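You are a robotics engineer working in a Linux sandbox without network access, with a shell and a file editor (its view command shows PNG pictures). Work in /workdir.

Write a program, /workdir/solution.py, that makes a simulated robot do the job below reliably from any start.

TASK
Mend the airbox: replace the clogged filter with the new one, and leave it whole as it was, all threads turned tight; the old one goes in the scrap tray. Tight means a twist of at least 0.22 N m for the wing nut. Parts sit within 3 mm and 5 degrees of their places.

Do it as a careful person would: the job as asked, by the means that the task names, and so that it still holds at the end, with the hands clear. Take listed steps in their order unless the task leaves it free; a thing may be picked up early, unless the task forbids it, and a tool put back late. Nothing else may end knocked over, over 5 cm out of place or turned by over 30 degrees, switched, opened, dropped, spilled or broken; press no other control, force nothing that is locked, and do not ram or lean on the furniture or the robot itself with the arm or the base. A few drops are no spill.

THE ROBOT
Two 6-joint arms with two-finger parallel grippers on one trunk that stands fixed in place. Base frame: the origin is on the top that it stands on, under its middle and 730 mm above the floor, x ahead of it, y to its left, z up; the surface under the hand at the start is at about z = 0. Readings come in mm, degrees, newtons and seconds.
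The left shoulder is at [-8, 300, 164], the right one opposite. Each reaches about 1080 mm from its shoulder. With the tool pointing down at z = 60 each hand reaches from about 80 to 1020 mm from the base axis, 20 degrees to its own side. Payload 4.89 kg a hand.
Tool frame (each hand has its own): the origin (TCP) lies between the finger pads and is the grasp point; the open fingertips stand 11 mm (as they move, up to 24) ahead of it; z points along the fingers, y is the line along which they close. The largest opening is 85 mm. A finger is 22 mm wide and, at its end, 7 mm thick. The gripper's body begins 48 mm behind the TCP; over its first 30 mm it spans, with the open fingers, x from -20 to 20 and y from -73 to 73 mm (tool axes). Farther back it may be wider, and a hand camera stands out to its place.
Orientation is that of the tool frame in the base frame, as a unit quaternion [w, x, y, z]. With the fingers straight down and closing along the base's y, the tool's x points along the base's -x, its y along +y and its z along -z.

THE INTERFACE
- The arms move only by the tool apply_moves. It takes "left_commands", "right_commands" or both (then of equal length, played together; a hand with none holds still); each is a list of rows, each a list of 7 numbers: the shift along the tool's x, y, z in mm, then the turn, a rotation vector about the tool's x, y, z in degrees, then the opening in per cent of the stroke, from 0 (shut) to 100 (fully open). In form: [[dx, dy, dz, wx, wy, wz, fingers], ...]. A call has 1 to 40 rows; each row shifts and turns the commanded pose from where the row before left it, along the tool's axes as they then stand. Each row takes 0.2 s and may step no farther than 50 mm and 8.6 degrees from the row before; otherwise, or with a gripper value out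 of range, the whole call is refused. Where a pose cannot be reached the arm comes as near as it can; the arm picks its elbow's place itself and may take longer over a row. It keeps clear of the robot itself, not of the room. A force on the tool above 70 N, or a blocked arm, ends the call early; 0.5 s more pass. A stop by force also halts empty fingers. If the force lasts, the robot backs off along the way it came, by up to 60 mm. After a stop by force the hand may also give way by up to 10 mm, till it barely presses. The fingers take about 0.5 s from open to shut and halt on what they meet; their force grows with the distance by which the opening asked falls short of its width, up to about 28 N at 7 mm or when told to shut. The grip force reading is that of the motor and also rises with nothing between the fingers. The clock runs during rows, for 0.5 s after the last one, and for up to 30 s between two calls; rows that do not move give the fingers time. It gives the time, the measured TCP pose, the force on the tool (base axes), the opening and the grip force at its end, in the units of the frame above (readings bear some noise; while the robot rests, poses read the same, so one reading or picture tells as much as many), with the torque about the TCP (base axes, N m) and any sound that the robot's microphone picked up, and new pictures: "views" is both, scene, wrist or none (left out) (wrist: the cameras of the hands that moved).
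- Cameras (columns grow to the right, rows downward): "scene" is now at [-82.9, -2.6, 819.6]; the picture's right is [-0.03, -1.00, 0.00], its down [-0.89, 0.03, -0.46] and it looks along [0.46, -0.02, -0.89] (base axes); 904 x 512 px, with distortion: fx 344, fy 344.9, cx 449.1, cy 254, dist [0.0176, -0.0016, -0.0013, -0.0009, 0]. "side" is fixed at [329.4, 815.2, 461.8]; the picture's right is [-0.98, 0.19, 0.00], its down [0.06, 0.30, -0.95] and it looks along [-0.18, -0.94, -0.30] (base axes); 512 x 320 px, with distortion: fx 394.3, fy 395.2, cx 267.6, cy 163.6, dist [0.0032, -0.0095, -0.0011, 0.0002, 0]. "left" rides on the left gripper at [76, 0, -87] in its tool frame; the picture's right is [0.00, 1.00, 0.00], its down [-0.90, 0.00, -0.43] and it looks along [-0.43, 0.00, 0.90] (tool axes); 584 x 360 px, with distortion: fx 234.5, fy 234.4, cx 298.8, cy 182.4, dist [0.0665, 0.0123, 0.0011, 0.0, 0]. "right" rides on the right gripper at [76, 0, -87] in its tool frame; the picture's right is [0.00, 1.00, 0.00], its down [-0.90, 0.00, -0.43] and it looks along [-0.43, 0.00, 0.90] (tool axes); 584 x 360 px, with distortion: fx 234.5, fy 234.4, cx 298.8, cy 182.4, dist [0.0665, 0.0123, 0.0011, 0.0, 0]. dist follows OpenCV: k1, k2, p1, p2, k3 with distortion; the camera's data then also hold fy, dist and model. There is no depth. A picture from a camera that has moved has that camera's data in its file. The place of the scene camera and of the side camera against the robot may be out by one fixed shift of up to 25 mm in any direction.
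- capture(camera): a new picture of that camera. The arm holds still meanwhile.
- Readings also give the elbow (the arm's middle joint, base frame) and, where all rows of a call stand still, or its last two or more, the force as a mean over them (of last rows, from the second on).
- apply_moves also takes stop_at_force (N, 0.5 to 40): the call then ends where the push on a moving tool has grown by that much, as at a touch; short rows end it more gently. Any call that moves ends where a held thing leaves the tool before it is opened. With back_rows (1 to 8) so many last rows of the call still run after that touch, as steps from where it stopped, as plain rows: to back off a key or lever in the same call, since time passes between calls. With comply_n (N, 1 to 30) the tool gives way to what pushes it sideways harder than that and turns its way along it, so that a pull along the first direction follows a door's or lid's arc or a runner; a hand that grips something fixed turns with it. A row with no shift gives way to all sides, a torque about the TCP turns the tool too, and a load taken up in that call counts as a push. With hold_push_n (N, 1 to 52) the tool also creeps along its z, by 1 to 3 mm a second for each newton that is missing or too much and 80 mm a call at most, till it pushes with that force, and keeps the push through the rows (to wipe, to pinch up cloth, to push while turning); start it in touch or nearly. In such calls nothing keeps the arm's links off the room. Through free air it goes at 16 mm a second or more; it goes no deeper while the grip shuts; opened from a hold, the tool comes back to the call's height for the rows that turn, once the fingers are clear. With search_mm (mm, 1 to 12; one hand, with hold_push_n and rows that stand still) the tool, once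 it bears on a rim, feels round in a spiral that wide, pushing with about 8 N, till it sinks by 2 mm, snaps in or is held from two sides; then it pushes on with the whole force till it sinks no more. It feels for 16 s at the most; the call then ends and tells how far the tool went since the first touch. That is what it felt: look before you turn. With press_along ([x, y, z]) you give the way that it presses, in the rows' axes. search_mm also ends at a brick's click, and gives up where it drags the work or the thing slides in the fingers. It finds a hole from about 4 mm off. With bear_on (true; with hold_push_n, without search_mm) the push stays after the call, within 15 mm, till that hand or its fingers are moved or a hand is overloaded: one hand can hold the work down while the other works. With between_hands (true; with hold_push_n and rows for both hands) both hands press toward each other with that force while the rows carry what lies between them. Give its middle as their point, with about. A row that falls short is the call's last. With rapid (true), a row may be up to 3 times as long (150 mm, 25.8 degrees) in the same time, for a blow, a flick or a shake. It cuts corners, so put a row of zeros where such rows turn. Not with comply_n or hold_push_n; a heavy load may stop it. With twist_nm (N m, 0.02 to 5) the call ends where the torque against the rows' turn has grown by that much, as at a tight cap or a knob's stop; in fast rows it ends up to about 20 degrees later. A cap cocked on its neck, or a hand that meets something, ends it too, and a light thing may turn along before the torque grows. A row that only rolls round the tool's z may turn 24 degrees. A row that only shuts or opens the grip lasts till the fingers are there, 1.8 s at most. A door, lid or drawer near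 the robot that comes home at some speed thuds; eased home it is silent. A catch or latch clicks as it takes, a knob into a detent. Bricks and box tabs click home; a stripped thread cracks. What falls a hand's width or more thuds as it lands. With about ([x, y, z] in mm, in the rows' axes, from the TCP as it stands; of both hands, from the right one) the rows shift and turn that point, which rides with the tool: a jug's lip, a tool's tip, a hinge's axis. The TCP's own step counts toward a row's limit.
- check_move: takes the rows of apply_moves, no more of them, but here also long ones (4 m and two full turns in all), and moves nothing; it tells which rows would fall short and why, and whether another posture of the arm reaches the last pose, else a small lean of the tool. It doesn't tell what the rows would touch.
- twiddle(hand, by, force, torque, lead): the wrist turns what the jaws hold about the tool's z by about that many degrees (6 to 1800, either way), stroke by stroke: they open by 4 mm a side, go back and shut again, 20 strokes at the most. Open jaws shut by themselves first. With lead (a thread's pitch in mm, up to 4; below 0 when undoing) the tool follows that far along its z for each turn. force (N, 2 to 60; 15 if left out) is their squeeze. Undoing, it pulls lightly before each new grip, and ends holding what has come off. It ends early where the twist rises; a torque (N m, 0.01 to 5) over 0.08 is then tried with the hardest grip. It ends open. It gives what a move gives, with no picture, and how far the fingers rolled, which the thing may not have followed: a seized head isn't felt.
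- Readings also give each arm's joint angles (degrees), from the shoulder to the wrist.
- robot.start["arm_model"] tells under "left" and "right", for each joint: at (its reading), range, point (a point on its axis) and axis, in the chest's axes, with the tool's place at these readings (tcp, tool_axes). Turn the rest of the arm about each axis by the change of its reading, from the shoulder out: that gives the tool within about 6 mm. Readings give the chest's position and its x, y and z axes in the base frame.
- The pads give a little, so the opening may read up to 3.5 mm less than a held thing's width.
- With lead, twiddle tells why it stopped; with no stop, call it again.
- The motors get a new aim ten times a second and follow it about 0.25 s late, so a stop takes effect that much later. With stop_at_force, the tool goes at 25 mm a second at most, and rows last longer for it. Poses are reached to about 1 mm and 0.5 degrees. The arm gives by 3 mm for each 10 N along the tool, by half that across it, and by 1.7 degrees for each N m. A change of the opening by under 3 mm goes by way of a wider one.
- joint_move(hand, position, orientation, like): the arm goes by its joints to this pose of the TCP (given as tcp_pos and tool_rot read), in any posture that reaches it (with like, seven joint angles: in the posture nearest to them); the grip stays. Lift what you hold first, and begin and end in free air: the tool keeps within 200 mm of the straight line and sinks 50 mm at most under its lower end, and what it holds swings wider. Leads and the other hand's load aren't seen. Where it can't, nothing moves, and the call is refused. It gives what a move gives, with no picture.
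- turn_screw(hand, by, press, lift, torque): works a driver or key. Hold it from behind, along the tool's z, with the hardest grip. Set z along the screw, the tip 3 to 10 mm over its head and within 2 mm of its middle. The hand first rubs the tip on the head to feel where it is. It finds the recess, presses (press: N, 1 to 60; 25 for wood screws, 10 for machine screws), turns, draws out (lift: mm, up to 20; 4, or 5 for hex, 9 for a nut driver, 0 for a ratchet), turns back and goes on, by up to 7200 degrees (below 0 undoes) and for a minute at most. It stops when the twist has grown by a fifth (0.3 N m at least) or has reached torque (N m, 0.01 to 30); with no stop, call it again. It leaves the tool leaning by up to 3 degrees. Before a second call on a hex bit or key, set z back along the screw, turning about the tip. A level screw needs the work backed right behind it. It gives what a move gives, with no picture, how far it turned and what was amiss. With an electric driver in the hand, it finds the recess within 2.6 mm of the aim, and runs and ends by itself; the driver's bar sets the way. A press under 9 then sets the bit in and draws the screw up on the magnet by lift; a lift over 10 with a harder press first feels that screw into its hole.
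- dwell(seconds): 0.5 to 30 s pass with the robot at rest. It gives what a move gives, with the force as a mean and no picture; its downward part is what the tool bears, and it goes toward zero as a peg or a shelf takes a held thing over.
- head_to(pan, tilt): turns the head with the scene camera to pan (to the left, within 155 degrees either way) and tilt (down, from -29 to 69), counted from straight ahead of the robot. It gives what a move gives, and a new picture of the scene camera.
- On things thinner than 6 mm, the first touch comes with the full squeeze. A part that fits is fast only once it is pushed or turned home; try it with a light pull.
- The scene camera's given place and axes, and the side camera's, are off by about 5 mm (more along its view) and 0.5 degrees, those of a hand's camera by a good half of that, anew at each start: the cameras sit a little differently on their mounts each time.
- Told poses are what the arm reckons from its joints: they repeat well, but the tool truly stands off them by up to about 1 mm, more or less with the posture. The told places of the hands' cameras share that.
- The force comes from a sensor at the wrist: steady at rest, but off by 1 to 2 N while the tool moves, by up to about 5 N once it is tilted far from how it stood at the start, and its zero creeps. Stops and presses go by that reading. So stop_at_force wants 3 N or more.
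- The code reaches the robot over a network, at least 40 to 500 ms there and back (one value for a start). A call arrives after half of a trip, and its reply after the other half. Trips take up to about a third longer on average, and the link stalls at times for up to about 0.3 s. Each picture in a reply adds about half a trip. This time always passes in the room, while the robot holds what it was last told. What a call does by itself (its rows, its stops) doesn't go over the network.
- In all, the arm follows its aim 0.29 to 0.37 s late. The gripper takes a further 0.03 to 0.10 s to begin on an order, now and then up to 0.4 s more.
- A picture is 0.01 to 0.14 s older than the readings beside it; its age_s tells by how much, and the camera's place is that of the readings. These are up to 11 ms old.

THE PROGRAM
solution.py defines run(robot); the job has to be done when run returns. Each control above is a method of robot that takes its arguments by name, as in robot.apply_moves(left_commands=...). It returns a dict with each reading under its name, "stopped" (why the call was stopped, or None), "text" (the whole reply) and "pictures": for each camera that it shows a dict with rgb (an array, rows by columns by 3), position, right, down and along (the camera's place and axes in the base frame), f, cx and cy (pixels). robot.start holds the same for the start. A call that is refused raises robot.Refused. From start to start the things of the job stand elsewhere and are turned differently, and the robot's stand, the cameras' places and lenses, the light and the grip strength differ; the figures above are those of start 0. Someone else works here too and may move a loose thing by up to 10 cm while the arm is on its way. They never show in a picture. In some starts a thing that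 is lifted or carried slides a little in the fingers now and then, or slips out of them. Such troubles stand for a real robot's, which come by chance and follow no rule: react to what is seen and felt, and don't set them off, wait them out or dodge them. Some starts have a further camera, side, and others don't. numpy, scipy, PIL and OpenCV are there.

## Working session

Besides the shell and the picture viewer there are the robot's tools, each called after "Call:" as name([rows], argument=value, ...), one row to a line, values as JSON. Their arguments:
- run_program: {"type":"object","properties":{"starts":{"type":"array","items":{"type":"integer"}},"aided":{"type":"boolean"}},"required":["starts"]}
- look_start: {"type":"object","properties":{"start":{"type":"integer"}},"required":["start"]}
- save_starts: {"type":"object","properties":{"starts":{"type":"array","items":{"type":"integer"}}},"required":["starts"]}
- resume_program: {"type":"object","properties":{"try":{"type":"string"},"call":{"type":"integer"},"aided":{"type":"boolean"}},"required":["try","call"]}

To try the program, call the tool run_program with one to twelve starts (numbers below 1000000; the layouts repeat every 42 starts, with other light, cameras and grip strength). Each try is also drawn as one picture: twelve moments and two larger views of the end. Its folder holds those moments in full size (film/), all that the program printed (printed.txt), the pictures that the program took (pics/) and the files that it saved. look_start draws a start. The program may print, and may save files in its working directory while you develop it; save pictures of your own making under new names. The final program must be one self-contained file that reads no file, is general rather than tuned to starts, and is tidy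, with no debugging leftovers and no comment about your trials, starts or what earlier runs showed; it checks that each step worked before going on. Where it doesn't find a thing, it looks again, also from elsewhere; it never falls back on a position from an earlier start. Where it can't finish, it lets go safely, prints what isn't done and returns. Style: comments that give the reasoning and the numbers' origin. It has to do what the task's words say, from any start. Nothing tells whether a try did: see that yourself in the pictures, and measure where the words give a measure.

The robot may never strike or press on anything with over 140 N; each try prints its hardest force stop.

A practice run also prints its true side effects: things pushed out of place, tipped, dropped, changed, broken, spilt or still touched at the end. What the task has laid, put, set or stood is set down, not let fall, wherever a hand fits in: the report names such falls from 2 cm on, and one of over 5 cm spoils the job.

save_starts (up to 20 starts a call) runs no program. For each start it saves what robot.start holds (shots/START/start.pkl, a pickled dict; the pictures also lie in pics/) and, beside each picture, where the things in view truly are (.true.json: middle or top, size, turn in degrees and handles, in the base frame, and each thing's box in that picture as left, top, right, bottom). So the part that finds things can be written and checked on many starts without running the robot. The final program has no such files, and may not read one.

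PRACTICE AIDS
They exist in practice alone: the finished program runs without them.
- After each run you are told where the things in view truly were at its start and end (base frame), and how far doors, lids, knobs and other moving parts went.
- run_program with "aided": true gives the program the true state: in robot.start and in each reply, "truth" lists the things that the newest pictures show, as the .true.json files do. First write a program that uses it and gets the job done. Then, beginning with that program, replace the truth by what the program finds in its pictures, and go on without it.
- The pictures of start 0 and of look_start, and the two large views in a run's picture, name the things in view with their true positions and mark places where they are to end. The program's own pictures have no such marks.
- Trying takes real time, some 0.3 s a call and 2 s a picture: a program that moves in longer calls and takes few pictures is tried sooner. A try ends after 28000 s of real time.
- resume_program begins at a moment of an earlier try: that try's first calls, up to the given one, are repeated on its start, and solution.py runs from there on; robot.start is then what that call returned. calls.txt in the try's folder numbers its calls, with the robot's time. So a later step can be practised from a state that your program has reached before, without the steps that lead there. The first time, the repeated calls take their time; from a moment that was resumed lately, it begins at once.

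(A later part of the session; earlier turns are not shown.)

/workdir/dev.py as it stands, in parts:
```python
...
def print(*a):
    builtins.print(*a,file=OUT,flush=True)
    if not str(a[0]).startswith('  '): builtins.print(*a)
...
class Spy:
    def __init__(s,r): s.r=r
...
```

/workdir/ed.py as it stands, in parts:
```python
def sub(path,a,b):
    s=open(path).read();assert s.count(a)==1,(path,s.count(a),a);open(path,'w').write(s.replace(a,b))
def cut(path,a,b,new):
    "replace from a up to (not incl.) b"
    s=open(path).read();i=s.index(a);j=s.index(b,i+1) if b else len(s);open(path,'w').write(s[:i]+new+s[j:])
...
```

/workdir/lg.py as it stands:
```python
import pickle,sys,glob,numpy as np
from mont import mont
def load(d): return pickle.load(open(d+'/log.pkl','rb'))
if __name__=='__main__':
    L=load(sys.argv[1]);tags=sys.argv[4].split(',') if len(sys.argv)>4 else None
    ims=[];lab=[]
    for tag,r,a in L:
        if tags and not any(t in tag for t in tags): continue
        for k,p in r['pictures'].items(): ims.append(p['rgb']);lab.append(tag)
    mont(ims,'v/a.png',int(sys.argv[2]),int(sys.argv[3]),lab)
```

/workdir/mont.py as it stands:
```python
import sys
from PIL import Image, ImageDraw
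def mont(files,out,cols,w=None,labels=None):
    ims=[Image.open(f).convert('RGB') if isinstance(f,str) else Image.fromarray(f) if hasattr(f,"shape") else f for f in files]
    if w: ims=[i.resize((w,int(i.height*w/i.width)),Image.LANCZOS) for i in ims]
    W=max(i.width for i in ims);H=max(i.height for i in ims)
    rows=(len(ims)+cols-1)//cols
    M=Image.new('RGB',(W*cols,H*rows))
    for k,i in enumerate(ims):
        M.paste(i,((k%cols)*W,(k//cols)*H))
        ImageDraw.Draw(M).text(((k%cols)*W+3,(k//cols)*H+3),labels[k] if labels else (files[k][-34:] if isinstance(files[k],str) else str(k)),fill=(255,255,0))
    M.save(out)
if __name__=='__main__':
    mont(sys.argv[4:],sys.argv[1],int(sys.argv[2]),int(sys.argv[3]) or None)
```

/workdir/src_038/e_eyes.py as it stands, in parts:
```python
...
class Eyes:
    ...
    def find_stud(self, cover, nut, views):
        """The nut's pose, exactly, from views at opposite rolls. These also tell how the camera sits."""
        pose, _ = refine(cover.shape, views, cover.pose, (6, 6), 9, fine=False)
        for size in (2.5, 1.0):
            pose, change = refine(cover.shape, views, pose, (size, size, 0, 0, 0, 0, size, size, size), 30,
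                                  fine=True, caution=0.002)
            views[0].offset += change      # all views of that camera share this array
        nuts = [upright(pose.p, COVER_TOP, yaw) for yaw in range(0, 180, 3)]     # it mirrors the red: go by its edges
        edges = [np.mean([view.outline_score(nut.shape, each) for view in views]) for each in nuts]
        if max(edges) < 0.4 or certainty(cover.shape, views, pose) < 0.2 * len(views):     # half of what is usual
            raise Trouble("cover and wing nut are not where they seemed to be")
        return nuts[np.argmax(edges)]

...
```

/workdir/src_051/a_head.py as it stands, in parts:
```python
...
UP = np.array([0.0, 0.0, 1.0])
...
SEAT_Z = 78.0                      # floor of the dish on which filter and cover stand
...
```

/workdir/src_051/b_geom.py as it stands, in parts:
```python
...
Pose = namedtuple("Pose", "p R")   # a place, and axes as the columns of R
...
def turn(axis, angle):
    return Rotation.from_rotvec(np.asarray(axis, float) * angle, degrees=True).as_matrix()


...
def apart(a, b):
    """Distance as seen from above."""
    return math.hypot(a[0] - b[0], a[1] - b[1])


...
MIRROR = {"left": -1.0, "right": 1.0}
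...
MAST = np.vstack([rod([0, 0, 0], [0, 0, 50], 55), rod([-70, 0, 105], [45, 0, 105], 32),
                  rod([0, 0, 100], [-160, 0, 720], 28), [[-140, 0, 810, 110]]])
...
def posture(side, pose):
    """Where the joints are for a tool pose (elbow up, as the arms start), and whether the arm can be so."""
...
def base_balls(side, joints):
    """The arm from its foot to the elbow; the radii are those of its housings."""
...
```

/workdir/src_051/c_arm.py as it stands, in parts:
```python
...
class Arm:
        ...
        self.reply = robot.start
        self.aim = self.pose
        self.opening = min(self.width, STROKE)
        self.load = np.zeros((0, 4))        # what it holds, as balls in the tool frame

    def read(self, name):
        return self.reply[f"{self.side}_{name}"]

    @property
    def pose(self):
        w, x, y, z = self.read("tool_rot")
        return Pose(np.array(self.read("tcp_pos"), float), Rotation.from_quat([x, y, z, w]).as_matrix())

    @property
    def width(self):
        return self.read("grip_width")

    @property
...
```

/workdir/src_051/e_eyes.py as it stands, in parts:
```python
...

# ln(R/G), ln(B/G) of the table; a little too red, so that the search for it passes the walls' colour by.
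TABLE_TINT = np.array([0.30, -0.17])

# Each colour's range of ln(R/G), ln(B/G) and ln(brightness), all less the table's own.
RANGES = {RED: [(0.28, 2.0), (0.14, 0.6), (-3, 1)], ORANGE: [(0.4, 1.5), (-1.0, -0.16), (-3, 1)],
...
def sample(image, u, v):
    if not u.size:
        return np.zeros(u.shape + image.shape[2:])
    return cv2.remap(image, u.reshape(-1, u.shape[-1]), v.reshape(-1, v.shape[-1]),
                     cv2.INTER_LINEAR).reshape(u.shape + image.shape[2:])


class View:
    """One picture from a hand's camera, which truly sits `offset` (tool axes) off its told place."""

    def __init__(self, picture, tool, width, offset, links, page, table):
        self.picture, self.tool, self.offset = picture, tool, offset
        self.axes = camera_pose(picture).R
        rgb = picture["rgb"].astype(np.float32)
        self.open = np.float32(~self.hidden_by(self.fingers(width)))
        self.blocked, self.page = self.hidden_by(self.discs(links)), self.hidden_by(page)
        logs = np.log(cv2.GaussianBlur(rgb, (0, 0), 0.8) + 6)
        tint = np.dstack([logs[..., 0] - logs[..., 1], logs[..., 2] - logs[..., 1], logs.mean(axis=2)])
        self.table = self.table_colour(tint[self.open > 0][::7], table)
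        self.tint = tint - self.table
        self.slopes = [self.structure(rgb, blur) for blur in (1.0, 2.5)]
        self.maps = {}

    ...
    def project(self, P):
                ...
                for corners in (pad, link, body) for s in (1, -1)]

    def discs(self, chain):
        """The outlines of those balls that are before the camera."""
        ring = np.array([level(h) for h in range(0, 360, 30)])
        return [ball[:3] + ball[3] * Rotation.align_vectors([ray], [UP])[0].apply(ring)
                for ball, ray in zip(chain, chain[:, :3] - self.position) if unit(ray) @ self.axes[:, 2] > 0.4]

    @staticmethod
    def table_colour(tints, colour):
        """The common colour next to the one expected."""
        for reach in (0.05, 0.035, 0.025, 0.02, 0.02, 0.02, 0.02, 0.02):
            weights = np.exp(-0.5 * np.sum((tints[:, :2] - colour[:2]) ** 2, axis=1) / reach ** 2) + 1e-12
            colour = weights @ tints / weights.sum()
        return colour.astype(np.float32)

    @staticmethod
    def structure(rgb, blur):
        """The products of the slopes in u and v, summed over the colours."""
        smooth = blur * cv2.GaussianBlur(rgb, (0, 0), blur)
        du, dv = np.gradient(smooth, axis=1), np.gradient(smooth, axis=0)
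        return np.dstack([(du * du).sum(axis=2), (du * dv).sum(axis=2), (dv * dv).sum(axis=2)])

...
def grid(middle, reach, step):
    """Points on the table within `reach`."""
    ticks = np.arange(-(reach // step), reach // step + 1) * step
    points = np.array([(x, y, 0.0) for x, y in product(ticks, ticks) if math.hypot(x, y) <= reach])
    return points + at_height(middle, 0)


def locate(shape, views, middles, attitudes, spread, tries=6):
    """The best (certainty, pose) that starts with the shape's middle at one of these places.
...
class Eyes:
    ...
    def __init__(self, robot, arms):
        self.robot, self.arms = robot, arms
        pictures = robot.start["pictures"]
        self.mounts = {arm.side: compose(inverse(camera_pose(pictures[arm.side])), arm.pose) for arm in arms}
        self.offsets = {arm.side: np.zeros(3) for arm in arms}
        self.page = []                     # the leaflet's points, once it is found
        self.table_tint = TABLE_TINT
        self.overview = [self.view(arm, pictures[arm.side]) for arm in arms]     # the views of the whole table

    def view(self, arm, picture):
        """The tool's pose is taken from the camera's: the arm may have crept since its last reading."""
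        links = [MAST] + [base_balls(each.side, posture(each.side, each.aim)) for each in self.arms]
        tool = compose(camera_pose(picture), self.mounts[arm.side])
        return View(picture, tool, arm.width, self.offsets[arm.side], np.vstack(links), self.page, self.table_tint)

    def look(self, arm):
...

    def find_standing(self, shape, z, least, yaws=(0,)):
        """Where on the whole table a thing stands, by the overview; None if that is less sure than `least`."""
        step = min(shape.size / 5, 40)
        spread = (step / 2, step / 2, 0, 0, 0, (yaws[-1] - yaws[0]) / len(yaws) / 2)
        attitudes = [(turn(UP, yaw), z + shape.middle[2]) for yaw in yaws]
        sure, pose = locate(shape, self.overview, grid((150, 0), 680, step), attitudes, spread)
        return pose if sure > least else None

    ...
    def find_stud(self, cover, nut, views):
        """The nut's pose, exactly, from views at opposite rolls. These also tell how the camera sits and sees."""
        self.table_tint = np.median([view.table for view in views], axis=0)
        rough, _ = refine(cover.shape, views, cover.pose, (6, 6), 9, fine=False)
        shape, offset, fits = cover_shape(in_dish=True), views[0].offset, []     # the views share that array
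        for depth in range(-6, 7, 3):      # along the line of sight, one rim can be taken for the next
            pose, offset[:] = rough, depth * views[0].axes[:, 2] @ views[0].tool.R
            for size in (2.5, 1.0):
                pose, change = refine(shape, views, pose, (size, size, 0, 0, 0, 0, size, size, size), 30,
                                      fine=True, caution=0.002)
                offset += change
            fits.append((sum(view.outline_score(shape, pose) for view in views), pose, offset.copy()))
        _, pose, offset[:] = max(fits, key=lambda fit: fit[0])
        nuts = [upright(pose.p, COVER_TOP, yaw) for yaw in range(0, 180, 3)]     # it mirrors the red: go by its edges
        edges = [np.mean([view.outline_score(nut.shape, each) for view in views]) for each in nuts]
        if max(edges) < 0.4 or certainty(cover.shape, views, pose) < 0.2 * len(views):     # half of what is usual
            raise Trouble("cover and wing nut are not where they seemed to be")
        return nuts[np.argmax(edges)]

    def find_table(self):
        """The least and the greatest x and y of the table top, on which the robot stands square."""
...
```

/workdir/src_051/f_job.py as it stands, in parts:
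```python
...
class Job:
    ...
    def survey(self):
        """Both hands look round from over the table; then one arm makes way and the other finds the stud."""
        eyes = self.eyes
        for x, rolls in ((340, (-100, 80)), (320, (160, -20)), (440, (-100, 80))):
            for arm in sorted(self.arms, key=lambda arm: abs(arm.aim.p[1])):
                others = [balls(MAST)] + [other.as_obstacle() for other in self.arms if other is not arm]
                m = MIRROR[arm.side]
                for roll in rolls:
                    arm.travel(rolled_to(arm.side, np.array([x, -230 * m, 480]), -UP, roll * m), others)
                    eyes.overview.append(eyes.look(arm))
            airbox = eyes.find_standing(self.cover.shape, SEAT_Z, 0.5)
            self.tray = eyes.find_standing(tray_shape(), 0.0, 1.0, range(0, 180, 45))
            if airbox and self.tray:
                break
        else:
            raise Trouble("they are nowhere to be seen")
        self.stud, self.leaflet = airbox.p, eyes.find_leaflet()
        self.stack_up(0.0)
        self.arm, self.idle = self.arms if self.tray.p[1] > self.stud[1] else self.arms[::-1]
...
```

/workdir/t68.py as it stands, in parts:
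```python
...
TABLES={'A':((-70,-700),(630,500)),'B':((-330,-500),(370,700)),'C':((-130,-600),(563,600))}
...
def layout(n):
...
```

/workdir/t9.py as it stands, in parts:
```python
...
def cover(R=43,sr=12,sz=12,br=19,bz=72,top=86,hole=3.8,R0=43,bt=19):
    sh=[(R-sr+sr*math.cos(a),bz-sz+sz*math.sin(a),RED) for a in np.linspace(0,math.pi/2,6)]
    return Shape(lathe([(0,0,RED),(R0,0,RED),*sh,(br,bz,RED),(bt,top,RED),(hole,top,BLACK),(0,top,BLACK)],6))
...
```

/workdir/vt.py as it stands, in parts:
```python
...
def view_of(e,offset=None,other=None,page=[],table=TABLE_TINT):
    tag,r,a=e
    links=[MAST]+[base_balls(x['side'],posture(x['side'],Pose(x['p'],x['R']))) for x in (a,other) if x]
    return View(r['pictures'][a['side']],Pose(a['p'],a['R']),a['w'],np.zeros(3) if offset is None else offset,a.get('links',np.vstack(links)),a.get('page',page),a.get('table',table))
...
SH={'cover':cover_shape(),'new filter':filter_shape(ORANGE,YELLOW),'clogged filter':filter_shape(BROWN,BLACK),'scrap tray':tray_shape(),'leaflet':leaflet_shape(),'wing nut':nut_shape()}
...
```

```bash
cd /workdir && cat vt.py && echo ------ && cat t68.py && echo ----- && cat t70.py && echo ---- && cat dev.py && cat src/a_head.py
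```

```text
import glob,numpy as np,cv2,pickle,time,sys
src=''.join(open(p).read() for p in sorted(glob.glob('src/[a-e]*_*.py')))
exec(compile(src,'all','exec'))
from lg import load
from mont import mont
np.set_printoptions(precision=2,suppress=True,linewidth=200)
TN={'wing nut':'wing nut','cover':'airbox cover','clogged filter':'clogged filter','new filter':'new filter'}
def page_of(L):
    for e in L:
        t=truth_of(e,'leaflet')
        if t: P=upright(t['centre'],0,t['yaw']);s=SH['leaflet'];return [P.p+(s.middle+1.03*(s.edges-s.middle))@P.R.T]
    return []
def view_of(e,offset=None,other=None,page=[],table=TABLE_TINT):
    tag,r,a=e
    links=[MAST]+[base_balls(x['side'],posture(x['side'],Pose(x['p'],x['R']))) for x in (a,other) if x]
    return View(r['pictures'][a['side']],Pose(a['p'],a['R']),a['w'],np.zeros(3) if offset is None else offset,a.get('links',np.vstack(links)),a.get('page',page),a.get('table',table))
def survey_views(L):
    st={e[2]['side']:e[2] for e in L[:2]};V=[]
    for e in L:
        st[e[2]['side']]=e[2];V.append(view_of(e,None,[x for k,x in st.items() if k!=e[2]['side']][0]))
    return V
def truth_of(e,name):
    for t in e[1]['truth'] or []:
        if t['name']==TN.get(name,name) and ('centre' in t or name=='scrap tray'): return t
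def tpose(t):
    if 'top' in t: return upright(t['top'],0,t['yaw'])
    return upright(t['centre'],t['centre'][2]-t['size'][2]/2,t['yaw'])
def draw(v,shape,pose,zoom=3,pad=1.3,col=(0,255,0),size=None):
    im=np.clip(255*(v.picture['rgb']/255.)**.7,0,255).astype('u1')
    mid=pose.p+pose.R@shape.middle;u0,v0=v.project(mid[None]);h=size or max(12,shape.size*.5*pad*1.3*234/max(((mid-v.position)@v.axes[:,2]),30));z=160/h*zoom/3
    M=np.float32([[z,0,-(u0[0]-h)*z],[0,z,-(v0[0]-h)*z]]);n=int(2*h*z)
    out=cv2.warpAffine(im,M,(n,n),flags=cv2.INTER_CUBIC)
    E,a,b,w=v.contour(shape,pose);u,t=v.project(pose.p+E@pose.R.T)
    for x,y,k in zip(u,t,w):
        if k>0: cv2.circle(out,(int(round((x-u0[0]+h)*z*4)),int(round((y-v0[0]+h)*z*4))),3,col,-1,cv2.LINE_AA,2)
    return out
SH={'cover':cover_shape(),'new filter':filter_shape(ORANGE,YELLOW),'clogged filter':filter_shape(BROWN,BLACK),'scrap tray':tray_shape(),'leaflet':leaflet_shape(),'wing nut':nut_shape()}
PARTS={p.name:p for p in new_parts()};EY=Eyes.__new__(Eyes)
------
# true table tint per camera: median over table points that no known thing hides
from vt import *
import json,os
TABLES={'A':((-70,-700),(630,500)),'B':((-330,-500),(370,700)),'C':((-130,-600),(563,600))}
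MOUNT=Pose(np.array([76,0,-87.]),np.column_stack([[0,1,0],unit(np.array([-.9,0,-.43])),unit(np.array([-.43,0,.9]))]))
def clean_log(r):
    "entries like a dev log's, for the survey pictures of a clean run"
    fs=sorted(f for f in glob.glob(r+'/pics/*.json') if f.endswith(('left.json','right.json')))[:10];L=[];last={}
    for i,f in enumerate(fs):
        j=json.load(open(f));j['rgb']=cv2.imread(f[:-4]+'png')[...,::-1].copy();side=f.split('_')[-1][:-5]
        tool=compose(camera_pose(j),inverse(MOUNT));last[side]=tool
        links=np.vstack([MAST]+[base_balls(s,posture(s,t)) for s,t in last.items()])
        L.append(('init' if i<2 else 'survey' if i<6 else 'look_twice/survey',dict(pictures={side:j},truth=None),dict(side=side,p=tool.p,R=tool.R,w=85.,links=links)))
    return L
def layout(n):
    T={}
    for f in glob.glob(f'shots/{n%42}/pics/*.true.json'):
        d=json.load(open(f))
        for t in (d if isinstance(d,list) else d.get('things',d.get('truth'))): T.setdefault(t['name'],t)
    lay='B' if n%42 in(3,23,28,39) else 'C' if n%42 in (17,37) else 'A'
    leaf=upright(T['leaflet']['centre'],0,T['leaflet']['yaw']) if 'leaflet' in T else None
    if n%42==17: leaf=upright((171,83),0,87)
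    new=upright(T['new filter']['centre']) if 'new filter' in T else None
    return lay,leaf,new
def all_logs():
    seen={}
    for r in sorted(glob.glob('runs/0[345]*_start*')):
        n=int(r.split('start')[1])
        if r[5:8] in('050','051','052','053'): seen[n]=(r,clean_log)
        elif os.path.exists(r+'/log.pkl') and r[5:8]>='041' and r[5:8]!='043' or r[5:8] in('033','034'): seen.setdefault(n,(r,lambda r:load(r)))
    return seen
if __name__=='__main__':
    S={}
    for n,(r,f) in all_logs().items():
        L=f(r);L=[e for e in L[:12] if e[0] in('init','start','survey','look_twice/survey')]
        if len(L)<10: print('skip',r,len(L));continue
        L=[(e[0],dict(pictures=e[1]['pictures'],truth=None),{k:e[2][k] for k in('side','p','R','w','links') if k in e[2]}) for e in L[:10]]
        lay,leaf,new=layout(n);(x0,y0),(x1,y1)=TABLES[lay]
        P=np.array([[(x,y,0.) for x in range(x0+20,x1-20,10)] for y in range(y0+20,y1-20,10)]);true=[];est=[]
        for e in L:
            v=view_of(e);u,w=v.project(P);hid=v.blocked|(v.open==0)
            if leaf: hid=hid|v.hidden_by([leaf.p+np.array([*product((-225,225),(-110,110),(0,280))])@leaf.R.T])
            ok=sample(np.float32(~hid),u,w)>.99
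            true.append(np.median(sample(v.tint+v.table,u,w)[ok],axis=0) if ok.sum()>50 else np.full(3,np.nan));est.append(v.table)
        S[n]=dict(L=L,true=np.array(true),est=np.array(est))
    pickle.dump(S,open('survey.pkl','wb'))
    C=[]
    for n,s in S.items():
        sides=np.array([e[2]['side'] for e in s['L']])
        for side in('left','right'):
            t=s['true'][sides==side];m=np.nanmedian(t,axis=0);C.append([*m,*np.nanmax(np.abs(t-m),axis=0)])
            err=np.nanmax(np.abs(s['est'][sides==side]-t)[:,:2])
            if err>.035: print(n,side,m,'worst estimate error',round(float(err),2))
    C=np.array(C);print(len(S),'mean',C.mean(0),'sd',C.std(0),'min',C.min(0),'max',C.max(0),'corr',np.corrcoef(C[:,0],C[:,1])[0,1])
-----
from vt import *
S=pickle.load(open('survey.pkl','rb'))
P=np.array([[(x,y,0.) for x in range(0,341,8)] for y in range(-420,421,8)]);D=[]
for n,s in S.items():
    for side in('left','right'):
        T=[]
        for e in s['L'][:6]:
            if e[2]['side']!=side: continue
            v=view_of(e);u,w=v.project(P);ok=sample(v.open*~v.blocked,u,w)>.99;T.append(sample(v.tint+v.table,u,w)[ok])
        sides=np.array([e[2]['side'] for e in s['L']]);D.append((n,side,np.vstack(T),np.nanmedian(s['true'][sides==side],axis=0)[:2]))
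for q in (50,55,60,65,70,75,80):
    E=np.array([[np.percentile(T[:,0],q)-t[0],np.percentile(T[:,1],100-q)-t[1]] for n,side,T,t in D])
    print(q,np.round(100*E.mean(0),1),np.round(100*E.std(0),1),np.round(100*E.min(0),1),np.round(100*E.max(0),1))
----
import pickle,builtins,sys,functools,traceback
np.set_printoptions(precision=1,suppress=True,linewidth=200)
Arm.force=property(lambda self: np.array(self.reply.get(f'{self.side}_mean force') or self.read('wrist_force'),float))
OUT=open('out.txt','w');LOG=[];JOB=[None]
def print(*a):
    builtins.print(*a,file=OUT,flush=True)
    if not str(a[0]).startswith('  '): builtins.print(*a)
def _f(x):
    if isinstance(x,Pinch): return f'P{x.width}/{x.tip_z}'
    if isinstance(x,Pose): return f"{np.round(x.p,1)}/y{heading_of(x.R[:,0]):.0f}/t{tilt_of(x):.0f}"
    if isinstance(x,Part): return x.name
    if isinstance(x,(float,np.floating)): return f"{x:.2f}"
    if isinstance(x,tuple): return '('+', '.join(_f(y) for y in x)+')'
    if isinstance(x,(list,View,Shape,range)) or callable(x): return '.'
    if isinstance(x,np.ndarray) and x.size>3: return '.'
    return str(x)
def _trace(cls,*names):
    for name in names:
        def make(fn,name):
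            def w(self,*a,**k):
                r='RAISED'
                try: r=fn(self,*a,**k);return r
                finally:
                    j=JOB[0];arm=j and (j.arm or j.arms[0])
                    print('  ',arm and arm.reply['t'],f'#{len(LOG)-1}',name,*[_f(x) for x in a],'->',_f(r),'' if cls is Eyes or not arm else f"@{_f(arm.pose)} w{arm.width} r{arm.roll:.0f} F{arm.force} T{arm.twist}")
            return w
        setattr(cls,name,make(getattr(cls,name),name))
_view=Eyes.view
def view(self,arm,picture):
    v=_view(self,arm,picture);f=sys._getframe(1)
    tags=[]
    while f and f.f_code.co_name!='run':
        n=f.f_code.co_name
        if n[0] not in '<_' and n not in('w','look','bring'): tags.append(n+(' '+f.f_locals['part'].name if isinstance(f.f_locals.get('part'),Part) else ''))
        f=f.f_back
    links=np.vstack([MAST]+[base_balls(e.side,posture(e.side,e.aim)) for e in self.arms])
    LOG.append(('/'.join(tags[:3]) or 'start',dict(pictures={arm.side:picture},truth=TRUTH[0]),dict(side=arm.side,p=v.tool.p,R=v.tool.R,w=arm.width,t=arm.reply['t'],links=links,page=self.page,offset=v.offset,table=self.table_tint)))
    return v
Eyes.view=view;TRUTH=[None]
_trace(Eyes,'find_standing','find_stud','find_fallen','find_again','in_hand')
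_trace(Job,'take','approach','close_on','lift','carry','stand','look_closely','is_on_thread','let_go','screw_on','fit','search','make_way')
_follow=Arm.follow
def follow(self,path,rest=0,**o):
    N[0]+=1
    try: return _follow(self,path,rest,**o)
    finally:
        if 'search_mm' in o: print('   SPIRAL',self.reply['text'][:300].replace('\n',' | '))
        elif self.reply.get('stopped') or 'sound' in self.reply['text']: print('   stop',self.reply['t'],_f(self.pose),(self.reply['stopped'] or '')[:90],[l for l in self.reply['text'].split('\n') if 'sound' in l])
Arm.follow=follow
_settle=Arm.settle;SET=[]
def settle(self,goal,*a):
    t=self.reply['t'];n=N[0];_settle(self,goal,*a);SET.append((N[0]-n,*(self.pose.p-goal.p),angle_between(self.pose.R,goal.R)))
Arm.settle=settle;N=[0]
_init=Job.__init__
def init(self,robot): _init(self,robot);JOB[0]=self
Job.__init__=init
run_job=run
class Spy:
    def __init__(s,r): s.r=r
    def __getattr__(s,k): return getattr(s.r,k)
    def capture(s,**k): r=s.r.capture(**k);TRUTH[0]=r.get('truth');return r
def run(robot):
    try: run_job(Spy(robot))
    except SystemExit: pass
    except Exception: print(traceback.format_exc())
    finally:
        if JOB[0]: print('   offsets',JOB[0].eyes.offsets,'stud',JOB[0].stud)
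        pickle.dump(LOG,open('log.pkl','wb'));pickle.dump(SET,open('set.pkl','wb'))
"""Change the airbox filter.

The arm on the scrap tray's side does the work; the other one folds out of its way.
Order: wing nut off, cover off, clogged filter into the tray, new filter on, cover on,
wing nut on and tight. Lengths are in mm, angles in degrees, forces in N, all in the
base frame, whose z = 0 is the table top.
"""
import math
from collections import namedtuple
from contextlib import suppress
from itertools import islice, product

import cv2
import numpy as np
from scipy.spatial.transform import Rotation

UP = np.array([0.0, 0.0, 1.0])

# The parts' measured sizes.
SEAT_Z = 78.0                      # floor of the dish on which filter and cover stand
DISH_R, DISH_H = 47.7, 6.3         # its rim
STUD_TOP, PITCH = 169.0, 1.0       # the M6 stud through them
COVER_R, COVER_H, WALL = 44.0, 86.0, 3.0
BOSS_R, BOSS_H = 19.0, 14.0        # the knob on the cover: the cover itself is too wide to grip
FILTER_R, FILTER_H = 28.0, 66.0
HOLE_R = 3.8                       # of the holes in cover and filter
NUT_R, NUT_H, HUB_H = 19.0, 19.0, 10.0
PLATE_SIZE = (170.0, 110.0, 6.0)   # the airbox's base, centred on the stud
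TRAY_SIZE, TRAY_FLOOR = (160.0, 130.0, 30.0), 4.0
LEAFLET_SIZE, LEAFLET_RUN = (420.0, 193.0, 265.0), 152.0     # its page slopes back by the run
COVER_TOP = SEAT_Z + COVER_H


class Trouble(Exception):
    """A step failed."""
```

```bash
cd /workdir && cat ed.py && cat > t71.py <<'E'
from vt import *
S=pickle.load(open('survey.pkl','rb'))
P=np.array([[(x,y,0.) for x in range(0,341,8)] for y in range(-420,421,8)]);D=[]
def shift(t,c,reaches):
    for r in reaches:
        w=np.exp(-.5*np.sum((t[:,:2]-c[:2])**2,axis=1)/r**2)+1e-12;c=w@t/w.sum()
    return c
for n in list(S):
    s=S.pop(n)
    for side in('left','right'):
        T=[];A=[]
        for i,e in enumerate(s['L']):
            if e[2]['side']!=side: continue
            v=view_of(e);raw=v.tint+v.table
            if i<6:
                u,w=v.project(P);ok=sample(v.open*~v.blocked,u,w)>.99;T.append(sample(raw,u,w)[ok])
            A.append((i,raw[v.open>0][::7].copy(),s['true'][i]))
        D.append((n,side,np.vstack(T),A))
pickle.dump(D,open('tints.pkl','wb'))
E
OMP_NUM_THREADS=1 python3 t71.py && ls -la tints.pkl && cat > t72.py <<'E'
import numpy as np,pickle
np.set_printoptions(precision=3,suppress=True,linewidth=200)
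D=pickle.load(open('tints.pkl','rb'))
def shift(t,c,reaches):
    for r in reaches:
        w=np.exp(-.5*np.sum((t[:,:2]-c[:2])**2,axis=1)/r**2)+1e-12;c=w@t/w.sum()
    return c
for pool,per in (((),(.02,)*6),((.02,)*6,(.02,)*6),((.02,)*6,(.02,)*3),((.02,)*3,(.02,)*3),((.02,)*3,(.015,)*3),((),(.02,)*3),((.02,)*6,(.02,))):
    E=[];bad=[]
    for n,side,T,A in D:
        c=shift(T,np.array([np.percentile(T[:,0],70),np.percentile(T[:,1],30)]),pool)
        for i,t,true in A:
            if np.isnan(true[0]): continue
            e=shift(t,c,per)-true;E.append(e)
            if np.abs(e[:2]).max()>.03: bad.append((n,side[0],i,round(float(np.abs(e[:2]).max()),2)))
    E=np.array(E);print(pool,per,len(E),E.mean(0),E.std(0),np.abs(E).max(0),len(bad),bad[:8])
E
OMP_NUM_THREADS=1 python3 t72.py
```

```text
def sub(path,a,b):
    s=open(path).read();assert s.count(a)==1,(path,s.count(a),a);open(path,'w').write(s.replace(a,b))
def cut(path,a,b,new):
    "replace from a up to (not incl.) b"
    s=open(path).read();i=s.index(a);j=s.index(b,i+1) if b else len(s);open(path,'w').write(s[:i]+new+s[j:])
h='src/a_head.py';g='src/b_geom.py';c='src/c_arm.py';sh='src/d0_shapes.py';d='src/d_parts.py';e='src/e_eyes.py';f='src/f_job.py'
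-rw-r--r-- 1 agent agent 302656654 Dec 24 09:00 tints.pkl
() (0.02, 0.02, 0.02, 0.02, 0.02, 0.02) 943 [-0.003 -0.005 -0.003] [0.007 0.012 0.071] [0.036 0.114 0.321] 19 [(37, 'r', 6, 0.04), (37, 'r', 9, 0.11), (38, 'l', 0, 0.03), (6, 'l', 0, 0.05), (79, 'r', 6, 0.04), (79, 'r', 9, 0.1), (10, 'l', 0, 0.05), (121, 'r', 6, 0.03)]
(0.02, 0.02, 0.02, 0.02, 0.02, 0.02) (0.02, 0.02, 0.02, 0.02, 0.02, 0.02) 943 [-0.005 -0.003  0.006] [0.008 0.013 0.074] [0.042 0.114 0.37 ] 32 [(1, 'l', 3, 0.04), (20, 'l', 3, 0.03), (37, 'r', 6, 0.04), (37, 'r', 9, 0.11), (38, 'l', 0, 0.03), (6, 'l', 0, 0.05), (6, 'r', 4, 0.03), (52, 'l', 0, 0.04)]
(0.02, 0.02, 0.02, 0.02, 0.02, 0.02) (0.02, 0.02, 0.02) 943 [-0.007 -0.001  0.016] [0.01  0.014 0.08 ] [0.048 0.113 0.378] 43 [(1, 'l', 3, 0.04), (20, 'l', 3, 0.03), (37, 'r', 6, 0.04), (37, 'r', 9, 0.11), (38, 'l', 0, 0.03), (6, 'l', 0, 0.05), (6, 'r', 4, 0.04), (52, 'l', 0, 0.05)]
(0.02, 0.02, 0.02) (0.02, 0.02, 0.02) 943 [-0.006 -0.001  0.013] [0.01  0.014 0.079] [0.04  0.113 0.372] 38 [(1, 'l', 3, 0.04), (20, 'l', 3, 0.03), (37, 'r', 6, 0.04), (37, 'r', 9, 0.11), (38, 'l', 0, 0.03), (6, 'l', 0, 0.05), (6, 'r', 4, 0.04), (52, 'l', 0, 0.04)]
(0.02, 0.02, 0.02) (0.015, 0.015, 0.015) 943 [-0.007  0.001  0.027] [0.011 0.015 0.088] [0.045 0.111 0.447] 56 [(1, 'l', 2, 0.03), (1, 'l', 3, 0.04), (13, 'r', 1, 0.04), (13, 'r', 4, 0.03), (20, 'l', 2, 0.03), (20, 'l', 3, 0.03), (27, 'r', 4, 0.04), (37, 'r', 6, 0.04)]
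() (0.02, 0.02, 0.02) 943 [-0.004 -0.004 -0.001] [0.008 0.013 0.074] [0.035 0.113 0.332] 22 [(37, 'r', 6, 0.04), (37, 'r', 9, 0.11), (38, 'l', 0, 0.03), (6, 'l', 0, 0.04), (52, 'l', 0, 0.03), (79, 'r', 6, 0.03), (79, 'r', 9, 0.1), (10, 'l', 0, 0.04)]
(0.02, 0.02, 0.02, 0.02, 0.02, 0.02) (0.02,) 943 [-0.01   0.003  0.025] [0.012 0.016 0.088] [0.053 0.11  0.456] 83 [(1, 'l', 2, 0.04), (1, 'l', 3, 0.04), (13, 'r', 1, 0.04), (13, 'r', 4, 0.03), (20, 'l', 2, 0.04), (20, 'l', 3, 0.03), (27, 'l', 0, 0.03), (27, 'l', 9, 0.03)]
```

```bash
cd /workdir && cat > /tmp/p.py <<'E'
import sys;sys.path.insert(0,'/workdir')
from ed import *
cut(e,"# ln(R/G), ln(B/G) of the table;","# Each colour's range","")
sub(e,'''    def __init__(self, picture, tool, width, offset, links, page, table):
        self.picture, self.tool, self.offset = picture, tool, offset
''','''    def __init__(self, side, picture, tool, width, offset, links, page):
        self.side, self.picture, self.tool, self.offset = side, picture, tool, offset
''')
cut(e,"        tint = np.dstack([logs","    @property\n    def position",'''        self.tint = np.dstack([logs[..., 0] - logs[..., 1], logs[..., 2] - logs[..., 1], logs.mean(axis=2)])
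        self.table = np.zeros(3, np.float32)      # what `balance` has taken off the tints
        self.slopes = [self.structure(rgb, blur) for blur in (1.0, 2.5)]
        self.maps = {}

''')
cut(e,"    @staticmethod\n    def table_colour","    @staticmethod\n    def structure",'''    def tints_at(self, points):
        """The picture's own tints at those of the points that the robot does not hide."""
        u, v = self.project(points)
        return sample(self.tint, u, v)[sample(self.open * ~self.blocked, u, v) > 0.99] + self.table

    def balance(self, colour):
        """Reckon all tints from the table's: the common colour next to the one expected."""
        tints = self.tint[self.open > 0][::7] + self.table
        for _ in range(6):
            weights = np.exp(-0.5 * np.sum((tints[:, :2] - colour[:2]) ** 2, axis=1) / 0.02 ** 2) + 1e-12
            colour = np.float32(weights @ tints / weights.sum())
        self.tint, self.table, self.maps = self.tint + self.table - colour, colour, {}

''')
sub(e,"        self.table_tint = TABLE_TINT\n","        self.table_tints = {}              # as each camera sees it: their colour casts differ\n")
sub(e,'''        return View(picture, tool, arm.width, self.offsets[arm.side], np.vstack(links), self.page, self.table_tint)
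''','''        view = View(arm.side, picture, tool, arm.width, self.offsets[arm.side], np.vstack(links), self.page)
        if self.table_tints:
            view.balance(self.table_tints[arm.side])
        return view
''')
sub(e,'''    def find_standing(self''','''    def learn_table_colour(self):
        """Before the robot the table is mostly bare, and what stands on it is mostly less red and more blue."""
        points = np.array([[(x, y, 0.0) for x in range(0, 341, 8)] for y in range(-420, 421, 8)])
        for side in MIRROR:
            tints = np.vstack([view.tints_at(points) for view in self.overview if view.side == side])
            self.table_tints[side] = np.array([np.percentile(tints[:, 0], 70), np.percentile(tints[:, 1], 30)])
        for view in self.overview:
            view.balance(self.table_tints[view.side])

    def find_standing(self''')
sub(e,'''These also tell how the camera sits and sees."""
        self.table_tint = np.median([view.table for view in views], axis=0)
''','''These also tell how the camera sits."""
''')
sub(f,"            airbox = eyes.find_standing(self.cover.shape","            eyes.learn_table_colour()\n            airbox = eyes.find_standing(self.cover.shape")
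sub('dev.py',"table=self.table_tint)","table=self.table_tints.get(arm.side))")
cut('vt.py',"def view_of(","def survey_views",'''def view_of(e,offset=None,other=None,page=[],table=None):
    tag,r,a=e
    links=[MAST]+[base_balls(x['side'],posture(x['side'],Pose(x['p'],x['R']))) for x in (a,other) if x]
    v=View(a['side'],r['pictures'][a['side']],Pose(a['p'],a['R']),a['w'],np.zeros(3) if offset is None else offset,a.get('links',np.vstack(links)),a.get('page',page))
    t=table if table is not None else a.get('table')
    if t is not None: v.balance(t)
    return v
''')
E
python3 /tmp/p.py && rm tints.pkl && python3 - <<'E'
import pickle,os
os.makedirs('/workdir/sv',exist_ok=True)
S=pickle.load(open('/workdir/survey.pkl','rb'))
for n,s in S.items(): pickle.dump(s,open(f'/workdir/sv/{n}.pkl','wb'))
E
cat > t73.py <<'E'
# offline survey check with the current src
from vt import *
from t68 import layout,TABLES
import json
k,m=int(sys.argv[1]),int(sys.argv[2]);only=[int(x) for x in sys.argv[3:]]
ns=only or sorted(int(f[3:-4]) for f in glob.glob('sv/*.pkl'))[k::m]
def truth(n):
    T={}
    for f in glob.glob(f'shots/{n%42}/pics/*.true.json'):
        d=json.load(open(f))
        for t in (d if isinstance(d,list) else d.get('things',d.get('truth'))): T.setdefault(t['name'],t)
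    return T
for n in ns:
    s=pickle.load(open(f'sv/{n}.pkl','rb'));L=s['L'];lay,leaf,new=layout(n);T=truth(n)
    EY.page=[];EY.table_tints={};EY.overview=[view_of(e) for e in L[:6]];EY.learn_table_colour()
    def fs(shape,z,yaws=(0,)):
        step=min(shape.size/5,40);spread=(step/2,step/2,0,0,0,(yaws[-1]-yaws[0])/len(yaws)/2)
        return locate(shape,EY.overview,grid((150,0),680,step),[(turn(UP,y),z+shape.middle[2]) for y in yaws],spread)
    out=[f'{n} {lay}']
    def rep(name,res,true,least,tol):
        sure,p=res;err=apart(p.p,np.array([*true[:2],0])) if true is not None else np.nan
        out.append(f"{name} {sure:.2f}/{err:.0f}"+('!!' if sure<least*1.25 or err>tol else ''))
    rep('cover',fs(SH['cover'],SEAT_Z),T.get('airbox cover',{}).get('centre'),.5,8)
    tt=T.get('scrap tray',{});rep('tray',fs(SH['scrap tray'],0,range(0,180,45)),tt.get('top',tt.get('centre')),1,10)
    r=fs(SH['leaflet'],0,range(0,360,20));rep('leaf',r,leaf and leaf.p,1.4 if lay!='B' else 0,25)
    if r[0]>1.4: EY.page=[r[1].p+(SH['leaflet'].middle+1.03*(SH['leaflet'].edges-SH['leaflet'].middle))@r[1].R.T]
    EY.overview+=[view_of(e,page=EY.page,table=EY.table_tints[e[2]['side']]) for e in L[6:10]]
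    rep('new',fs(SH['new filter'],0),new and new.p,.5,6)
    lo,hi=EY.find_table();d=np.r_[lo-TABLES[lay][0],TABLES[lay][1]-hi];out.append('table '+str(d.astype(int))+('!!' if d.min()<-25 else ''))
    print(*out,flush=True)
E
(OMP_NUM_THREADS=1 timeout 560 python3 t73.py 0 2 > o0.txt 2>&1 &) ; OMP_NUM_THREADS=1 timeout 560 python3 t73.py 1 2 > o1.txt 2>&1; sleep 10; cat o0.txt o1.txt | sort -n
```

```text
0 A cover 1.74/2 tray 2.70/5 leaf 2.49/2 new 1.74/2 table [ 20 100 -20  10]
1 A cover 1.17/3 tray 2.52/2 leaf 3.00/2 new 6.41/1 table [ 30  10 -20  10]
2 A cover 1.11/1 tray 3.52/1 leaf 2.98/2 new 5.52/1 table [ 10  10 -20   0]
3 B cover 1.55/3 tray 2.69/5 leaf 0.20/nan new 4.72/2 table [ 70  20  20 110]
4 A cover 1.38/4 tray 2.45/5 leaf 2.79/2 new 3.40/1 table [ 20  10 -10  20]
6 A cover 1.25/3 tray 2.98/3 leaf 2.76/2 new 4.69/3 table [ 20   0 -10  20]
7 A cover 1.38/3 tray 3.27/4 leaf 4.70/0 new 5.77/2 table [ 20 220 -10  10]
8 A cover 1.03/2 tray 2.67/2 leaf 1.78/1 new 4.87/0 table [ 20 280 -20  20]
9 A cover 1.18/2 tray 2.53/5 leaf 3.75/1 new 2.43/1 table [ 20  10 -20  10]
10 A cover 1.13/2 tray 2.62/3 leaf 3.64/1 new 4.79/1 table [ 20  20 -10  10]
11 A cover 1.04/0 tray 3.41/3 leaf 3.65/1 new 4.55/1 table [ 20  10 -10  10]
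13 A cover 0.86/5 tray 2.36/5 leaf 3.72/2 new 4.46/1 table [ 20 200 -10  20]
16 A cover 0.91/1 tray 3.37/3 leaf 2.42/2 new 4.00/2 table [ 20   0 -10  10]
17 C cover 2.32/3 tray 4.64/6 leaf 2.82/1 new 4.63/2 table [120  20  13  10]
18 A cover 1.31/2 tray 3.47/2 leaf 2.81/1 new 3.95/2 table [ 20  10 -20  10]
20 A cover 1.26/2 tray 2.17/4 leaf 2.69/2 new 3.55/3 table [ 20  10 -10  10]
21 A cover 1.35/2 tray 3.11/3 leaf 2.60/5 new 3.34/3 table [ 20  10 -20  10]
23 B cover 1.64/2 tray 2.95/2 leaf 0.72/nan new 2.44/1 table [190  10  10  60]
25 A cover 1.56/1 tray 3.01/3 leaf 3.24/1 new 2.26/4 table [ 20   0 -20  10]
27 A cover 1.60/1 tray 3.72/2 leaf 2.81/2 new 7.64/1 table [ 20  10 -20  10]
37 C cover 1.26/9!! tray 3.34/1 leaf 2.68/nan new 3.21/3 table [160   0   3  10]
38 A cover 1.23/5 tray 2.58/2 leaf 2.56/3 new 1.31/4 table [ 20  10 -10  20]
39 B cover 1.34/7 tray 2.51/8 leaf 0.43/nan new 3.28/6!! table [110  10  10  20]
41 A cover 1.02/7 tray 2.19/7 leaf 1.94/6 new 0.05/2!! table [ 20   0 -20  10]
46 A cover 1.09/3 tray 2.59/3 leaf 2.33/8 new 1.83/3 table [ 10 180 -20  10]
47 A cover 1.47/1 tray 2.51/8 leaf 3.48/3 new 4.34/3 table [ 20 190 -20  20]
49 A cover 0.65/3 tray 2.76/2 leaf 3.16/2 new 4.94/4 table [ 20  20 -20  10]
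52 A cover 1.09/1 tray 2.55/3 leaf 3.62/2 new 4.17/2 table [ 10  10 -20  10]
53 A cover 1.11/4 tray 2.93/4 leaf 2.62/4 new 4.22/3 table [ 20  20 -20  10]
59 C cover 2.92/2 tray 5.56/1 leaf 3.12/3 new 5.03/0 table [100  10   3   0]
70 B cover 1.78/3 tray 3.37/3 leaf 0.53/nan new 4.31/2 table [120  20  10  40]
79 C cover 1.86/3 tray 4.78/2 leaf 2.62/nan new 5.10/2 table [140  10  13  10]
81 B cover 1.57/5 tray 3.16/2 leaf 0.65/nan new 5.62/2 table [90 10 10 50]
100 A cover 0.76/3 tray 3.04/3 leaf 3.73/0 new 2.91/1 table [ 10  10 -20  10]
101 C cover 2.40/4 tray 5.15/2 leaf 3.01/7 new 4.86/2 table [130  10   3  10]
102 A cover 1.30/1 tray 3.38/4 leaf 2.01/2 new 4.38/2 table [ 20  20 -20  10]
103 A cover 1.91/2 tray 3.29/3 leaf 2.93/1 new 5.13/1 table [ 20 160 -20  10]
104 A cover 0.97/2 tray 2.80/2 leaf 2.13/3 new 2.53/5 table [ 10 190 -20  10]
105 A cover 1.52/2 tray 3.55/3 leaf 3.70/2 new 3.95/1 table [ 20  10 -20  10]
106 A cover 0.98/3 tray 2.53/4 leaf 2.86/2 new 1.29/7!! table [ 20  10 -10  10]
107 B cover 1.10/3 tray 2.89/1 leaf 0.35/nan new 1.72/4 table [170  10  10  50]
108 A cover 1.32/1 tray 2.74/3 leaf 3.66/1 new 3.84/1 table [ 20 280 -10  10]
109 A cover 1.33/3 tray 2.65/3 leaf 2.96/2 new 3.06/2 table [ 20  50 -10  10]
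110 A cover 1.63/0 tray 2.39/2 leaf 2.89/1 new 1.19/0 table [ 20  10 -20  10]
111 A cover 1.38/1 tray 2.30/8 leaf 1.57/1!! new 4.44/1 table [ 20  10 -20  10]
112 B cover 1.62/4 tray 3.03/4 leaf 0.65/nan new 4.16/1 table [160  20  10  60]
121 C cover 2.02/0 tray 4.03/4 leaf 3.42/nan new 3.93/2 table [120  10   3  10]
2001 A cover 1.26/1 tray 2.95/2 leaf 2.92/2 new 6.00/1 table [ 20  10 -20  10]
2002 B cover 1.63/2 tray 3.41/3 leaf 0.40/nan new 3.84/3 table [200  10  10  70]
2003 A cover 0.52/7!! tray 2.14/6 leaf 2.77/7 new 3.67/4 table [ 20  20 -20  10]
2004 A cover 1.79/2 tray 2.89/1 leaf 3.87/1 new 5.78/2 table [ 20 180 -10  10]
2005 A cover 1.53/3 tray 2.49/4 leaf 3.50/2 new 3.10/2 table [ 20 150 -20  10]
2006 A cover 1.09/7 tray 2.88/3 leaf 2.01/6 new 2.40/0 table [ 20  80 -20  10]
2007 A cover 1.21/1 tray 3.38/3 leaf 3.79/1 new 5.23/1 table [ 20  30 -10  10]
2008 A cover 1.49/4 tray 3.19/1 leaf 3.69/2 new 2.79/1 table [ 10  10 -20   0]
2009 A cover 0.84/1 tray 3.18/4 leaf 1.93/1 new 5.88/2 table [ 20 180 -20  10]
2010 A cover 1.10/2 tray 2.44/5 leaf 3.33/2 new 3.67/1 table [ 20 180 -10  10]
2011 C cover 1.85/4 tray 4.32/7 leaf 2.32/nan new 5.51/1 table [130  10   3   0]
2012 A cover 1.27/0 tray 3.11/4 leaf 3.68/1 new 1.21/1 table [ 20   0 -20  20]
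2013 B cover 1.35/4 tray 3.97/3 leaf 0.57/nan new 6.78/2 table [110  10  10  60]
2014 A cover 1.82/2 tray 3.06/3 leaf 3.06/1 new 4.40/0 table [ 20 290 -20  10]
2015 A cover 0.96/3 tray 2.45/3 leaf 2.93/2 new 2.01/2 table [ 20  10 -20  10]
2016 A cover 0.99/6 tray 3.16/3 leaf 3.75/0 new 1.99/1 table [ 20  10 -20   0]
2017 A cover 1.18/2 tray 2.73/5 leaf 2.90/3 new 5.17/3 table [ 10  10 -10  10]
2018 A cover 0.96/2 tray 2.43/9 leaf 1.75/3 new 3.75/1 table [ 20 200 -10  10]
2019 B cover 1.41/4 tray 2.57/2 leaf 0.79/nan new 4.67/5 table [ 70  10  10 140]
2020 A cover 0.98/3 tray 3.34/3 leaf 3.56/1 new 3.10/1 table [ 20   0 -20   0]
2021 A cover 1.41/6 tray 3.20/3 leaf 3.63/2 new 4.38/1 table [ 20 160 -20  10]
2022 A cover 1.79/1 tray 3.03/3 leaf 4.23/1 new 5.82/2 table [ 20 160 -20  10]
2023 A cover 1.13/2 tray 3.41/3 leaf 4.35/1 new 5.26/2 table [ 20  60 -20  10]
2024 A cover 1.05/5 tray 2.79/4 leaf 2.10/4 new 4.83/4 table [ 10 210 -20  10]
2025 A cover 1.34/1 tray 3.10/3 leaf 3.70/5 new 2.94/2 table [ 20 110 -10  10]
2026 A cover 0.88/3 tray 2.60/4 leaf 2.51/4 new 4.34/3 table [ 20  10 -20  10]
2027 A cover 1.32/1 tray 3.13/2 leaf 3.20/0 new 4.53/2 table [ 20 110 -20  10]
2028 A cover 0.83/3 tray 3.00/3 leaf 3.62/2 new 5.52/1 table [ 20   0 -20  10]
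2029 A cover 1.05/1 tray 2.94/3 leaf 3.13/2 new 5.73/1 table [ 20 290 -10  10]
2030 A cover 0.81/1 tray 3.46/2 leaf 3.01/1 new 4.72/2 table [ 20  10 -20  10]
2031 A cover 1.37/2 tray 3.21/3 leaf 3.24/2 new 4.12/4 table [ 20 170 -20  10]
2032 A cover 0.94/3 tray 2.97/5 leaf 2.79/1 new 4.38/1 table [ 20   0 -20  10]
2033 C cover 1.78/3 tray 4.24/4 leaf 2.82/2 new 2.86/1 table [110  20   3  10]
2034 A cover 1.15/2 tray 3.28/4 leaf 0.71/1!! new 3.83/1 table [ 20  10 -20  10]
2035 A cover 0.92/5 tray 2.68/7 leaf 2.42/3 new 2.56/4 table [ 20 100 -20   0]
2036 A cover 0.84/2 tray 2.53/1 leaf 1.24/4!! new 2.76/4 table [ 10  10 -20  10]
2037 A cover 1.22/3 tray 3.23/3 leaf 3.67/2 new 3.44/2 table [ 10   0 -20   0]
2038 A cover 1.14/1 tray 2.70/5 leaf 3.12/3 new 1.59/4 table [ 20 170 -10  10]
2039 B cover 1.78/4 tray 3.24/2 leaf 0.74/nan new 2.98/1 table [70 10 10 90]
2040 A cover 1.01/4 tray 3.39/2 leaf 3.37/1 new 5.50/1 table [ 20  10 -20  10]
2041 A cover 1.44/4 tray 2.40/8 leaf 2.48/6 new 1.48/5 table [ 20  20 -20  20]
2042 A cover 1.58/1 tray 3.10/2 leaf 2.67/1 new 1.34/2 table [ 20  10 -20  10]
2043 A cover 1.23/3 tray 3.47/2 leaf 2.36/0 new 5.30/3 table [ 20  10 -20  10]
2044 B cover 1.31/3 tray 3.07/1 leaf 0.42/nan new 4.21/1 table [110  10  10  90]
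2048 A cover 1.13/2 tray 3.29/2 leaf 2.71/0 new 2.49/2 table [ 20  20 -20  10]
2050 A cover 1.18/3 tray 2.04/3 leaf 3.25/2 new 1.80/7!! table [ 20   0 -20  20]
2053 C cover 1.47/2 tray 4.60/3 leaf 1.86/nan new 3.58/5 table [130  20  13  60]
2054 A cover 1.11/5 tray 3.52/2 leaf 3.56/1 new 0.60/1!! table [ 20  10 -20   0]
```

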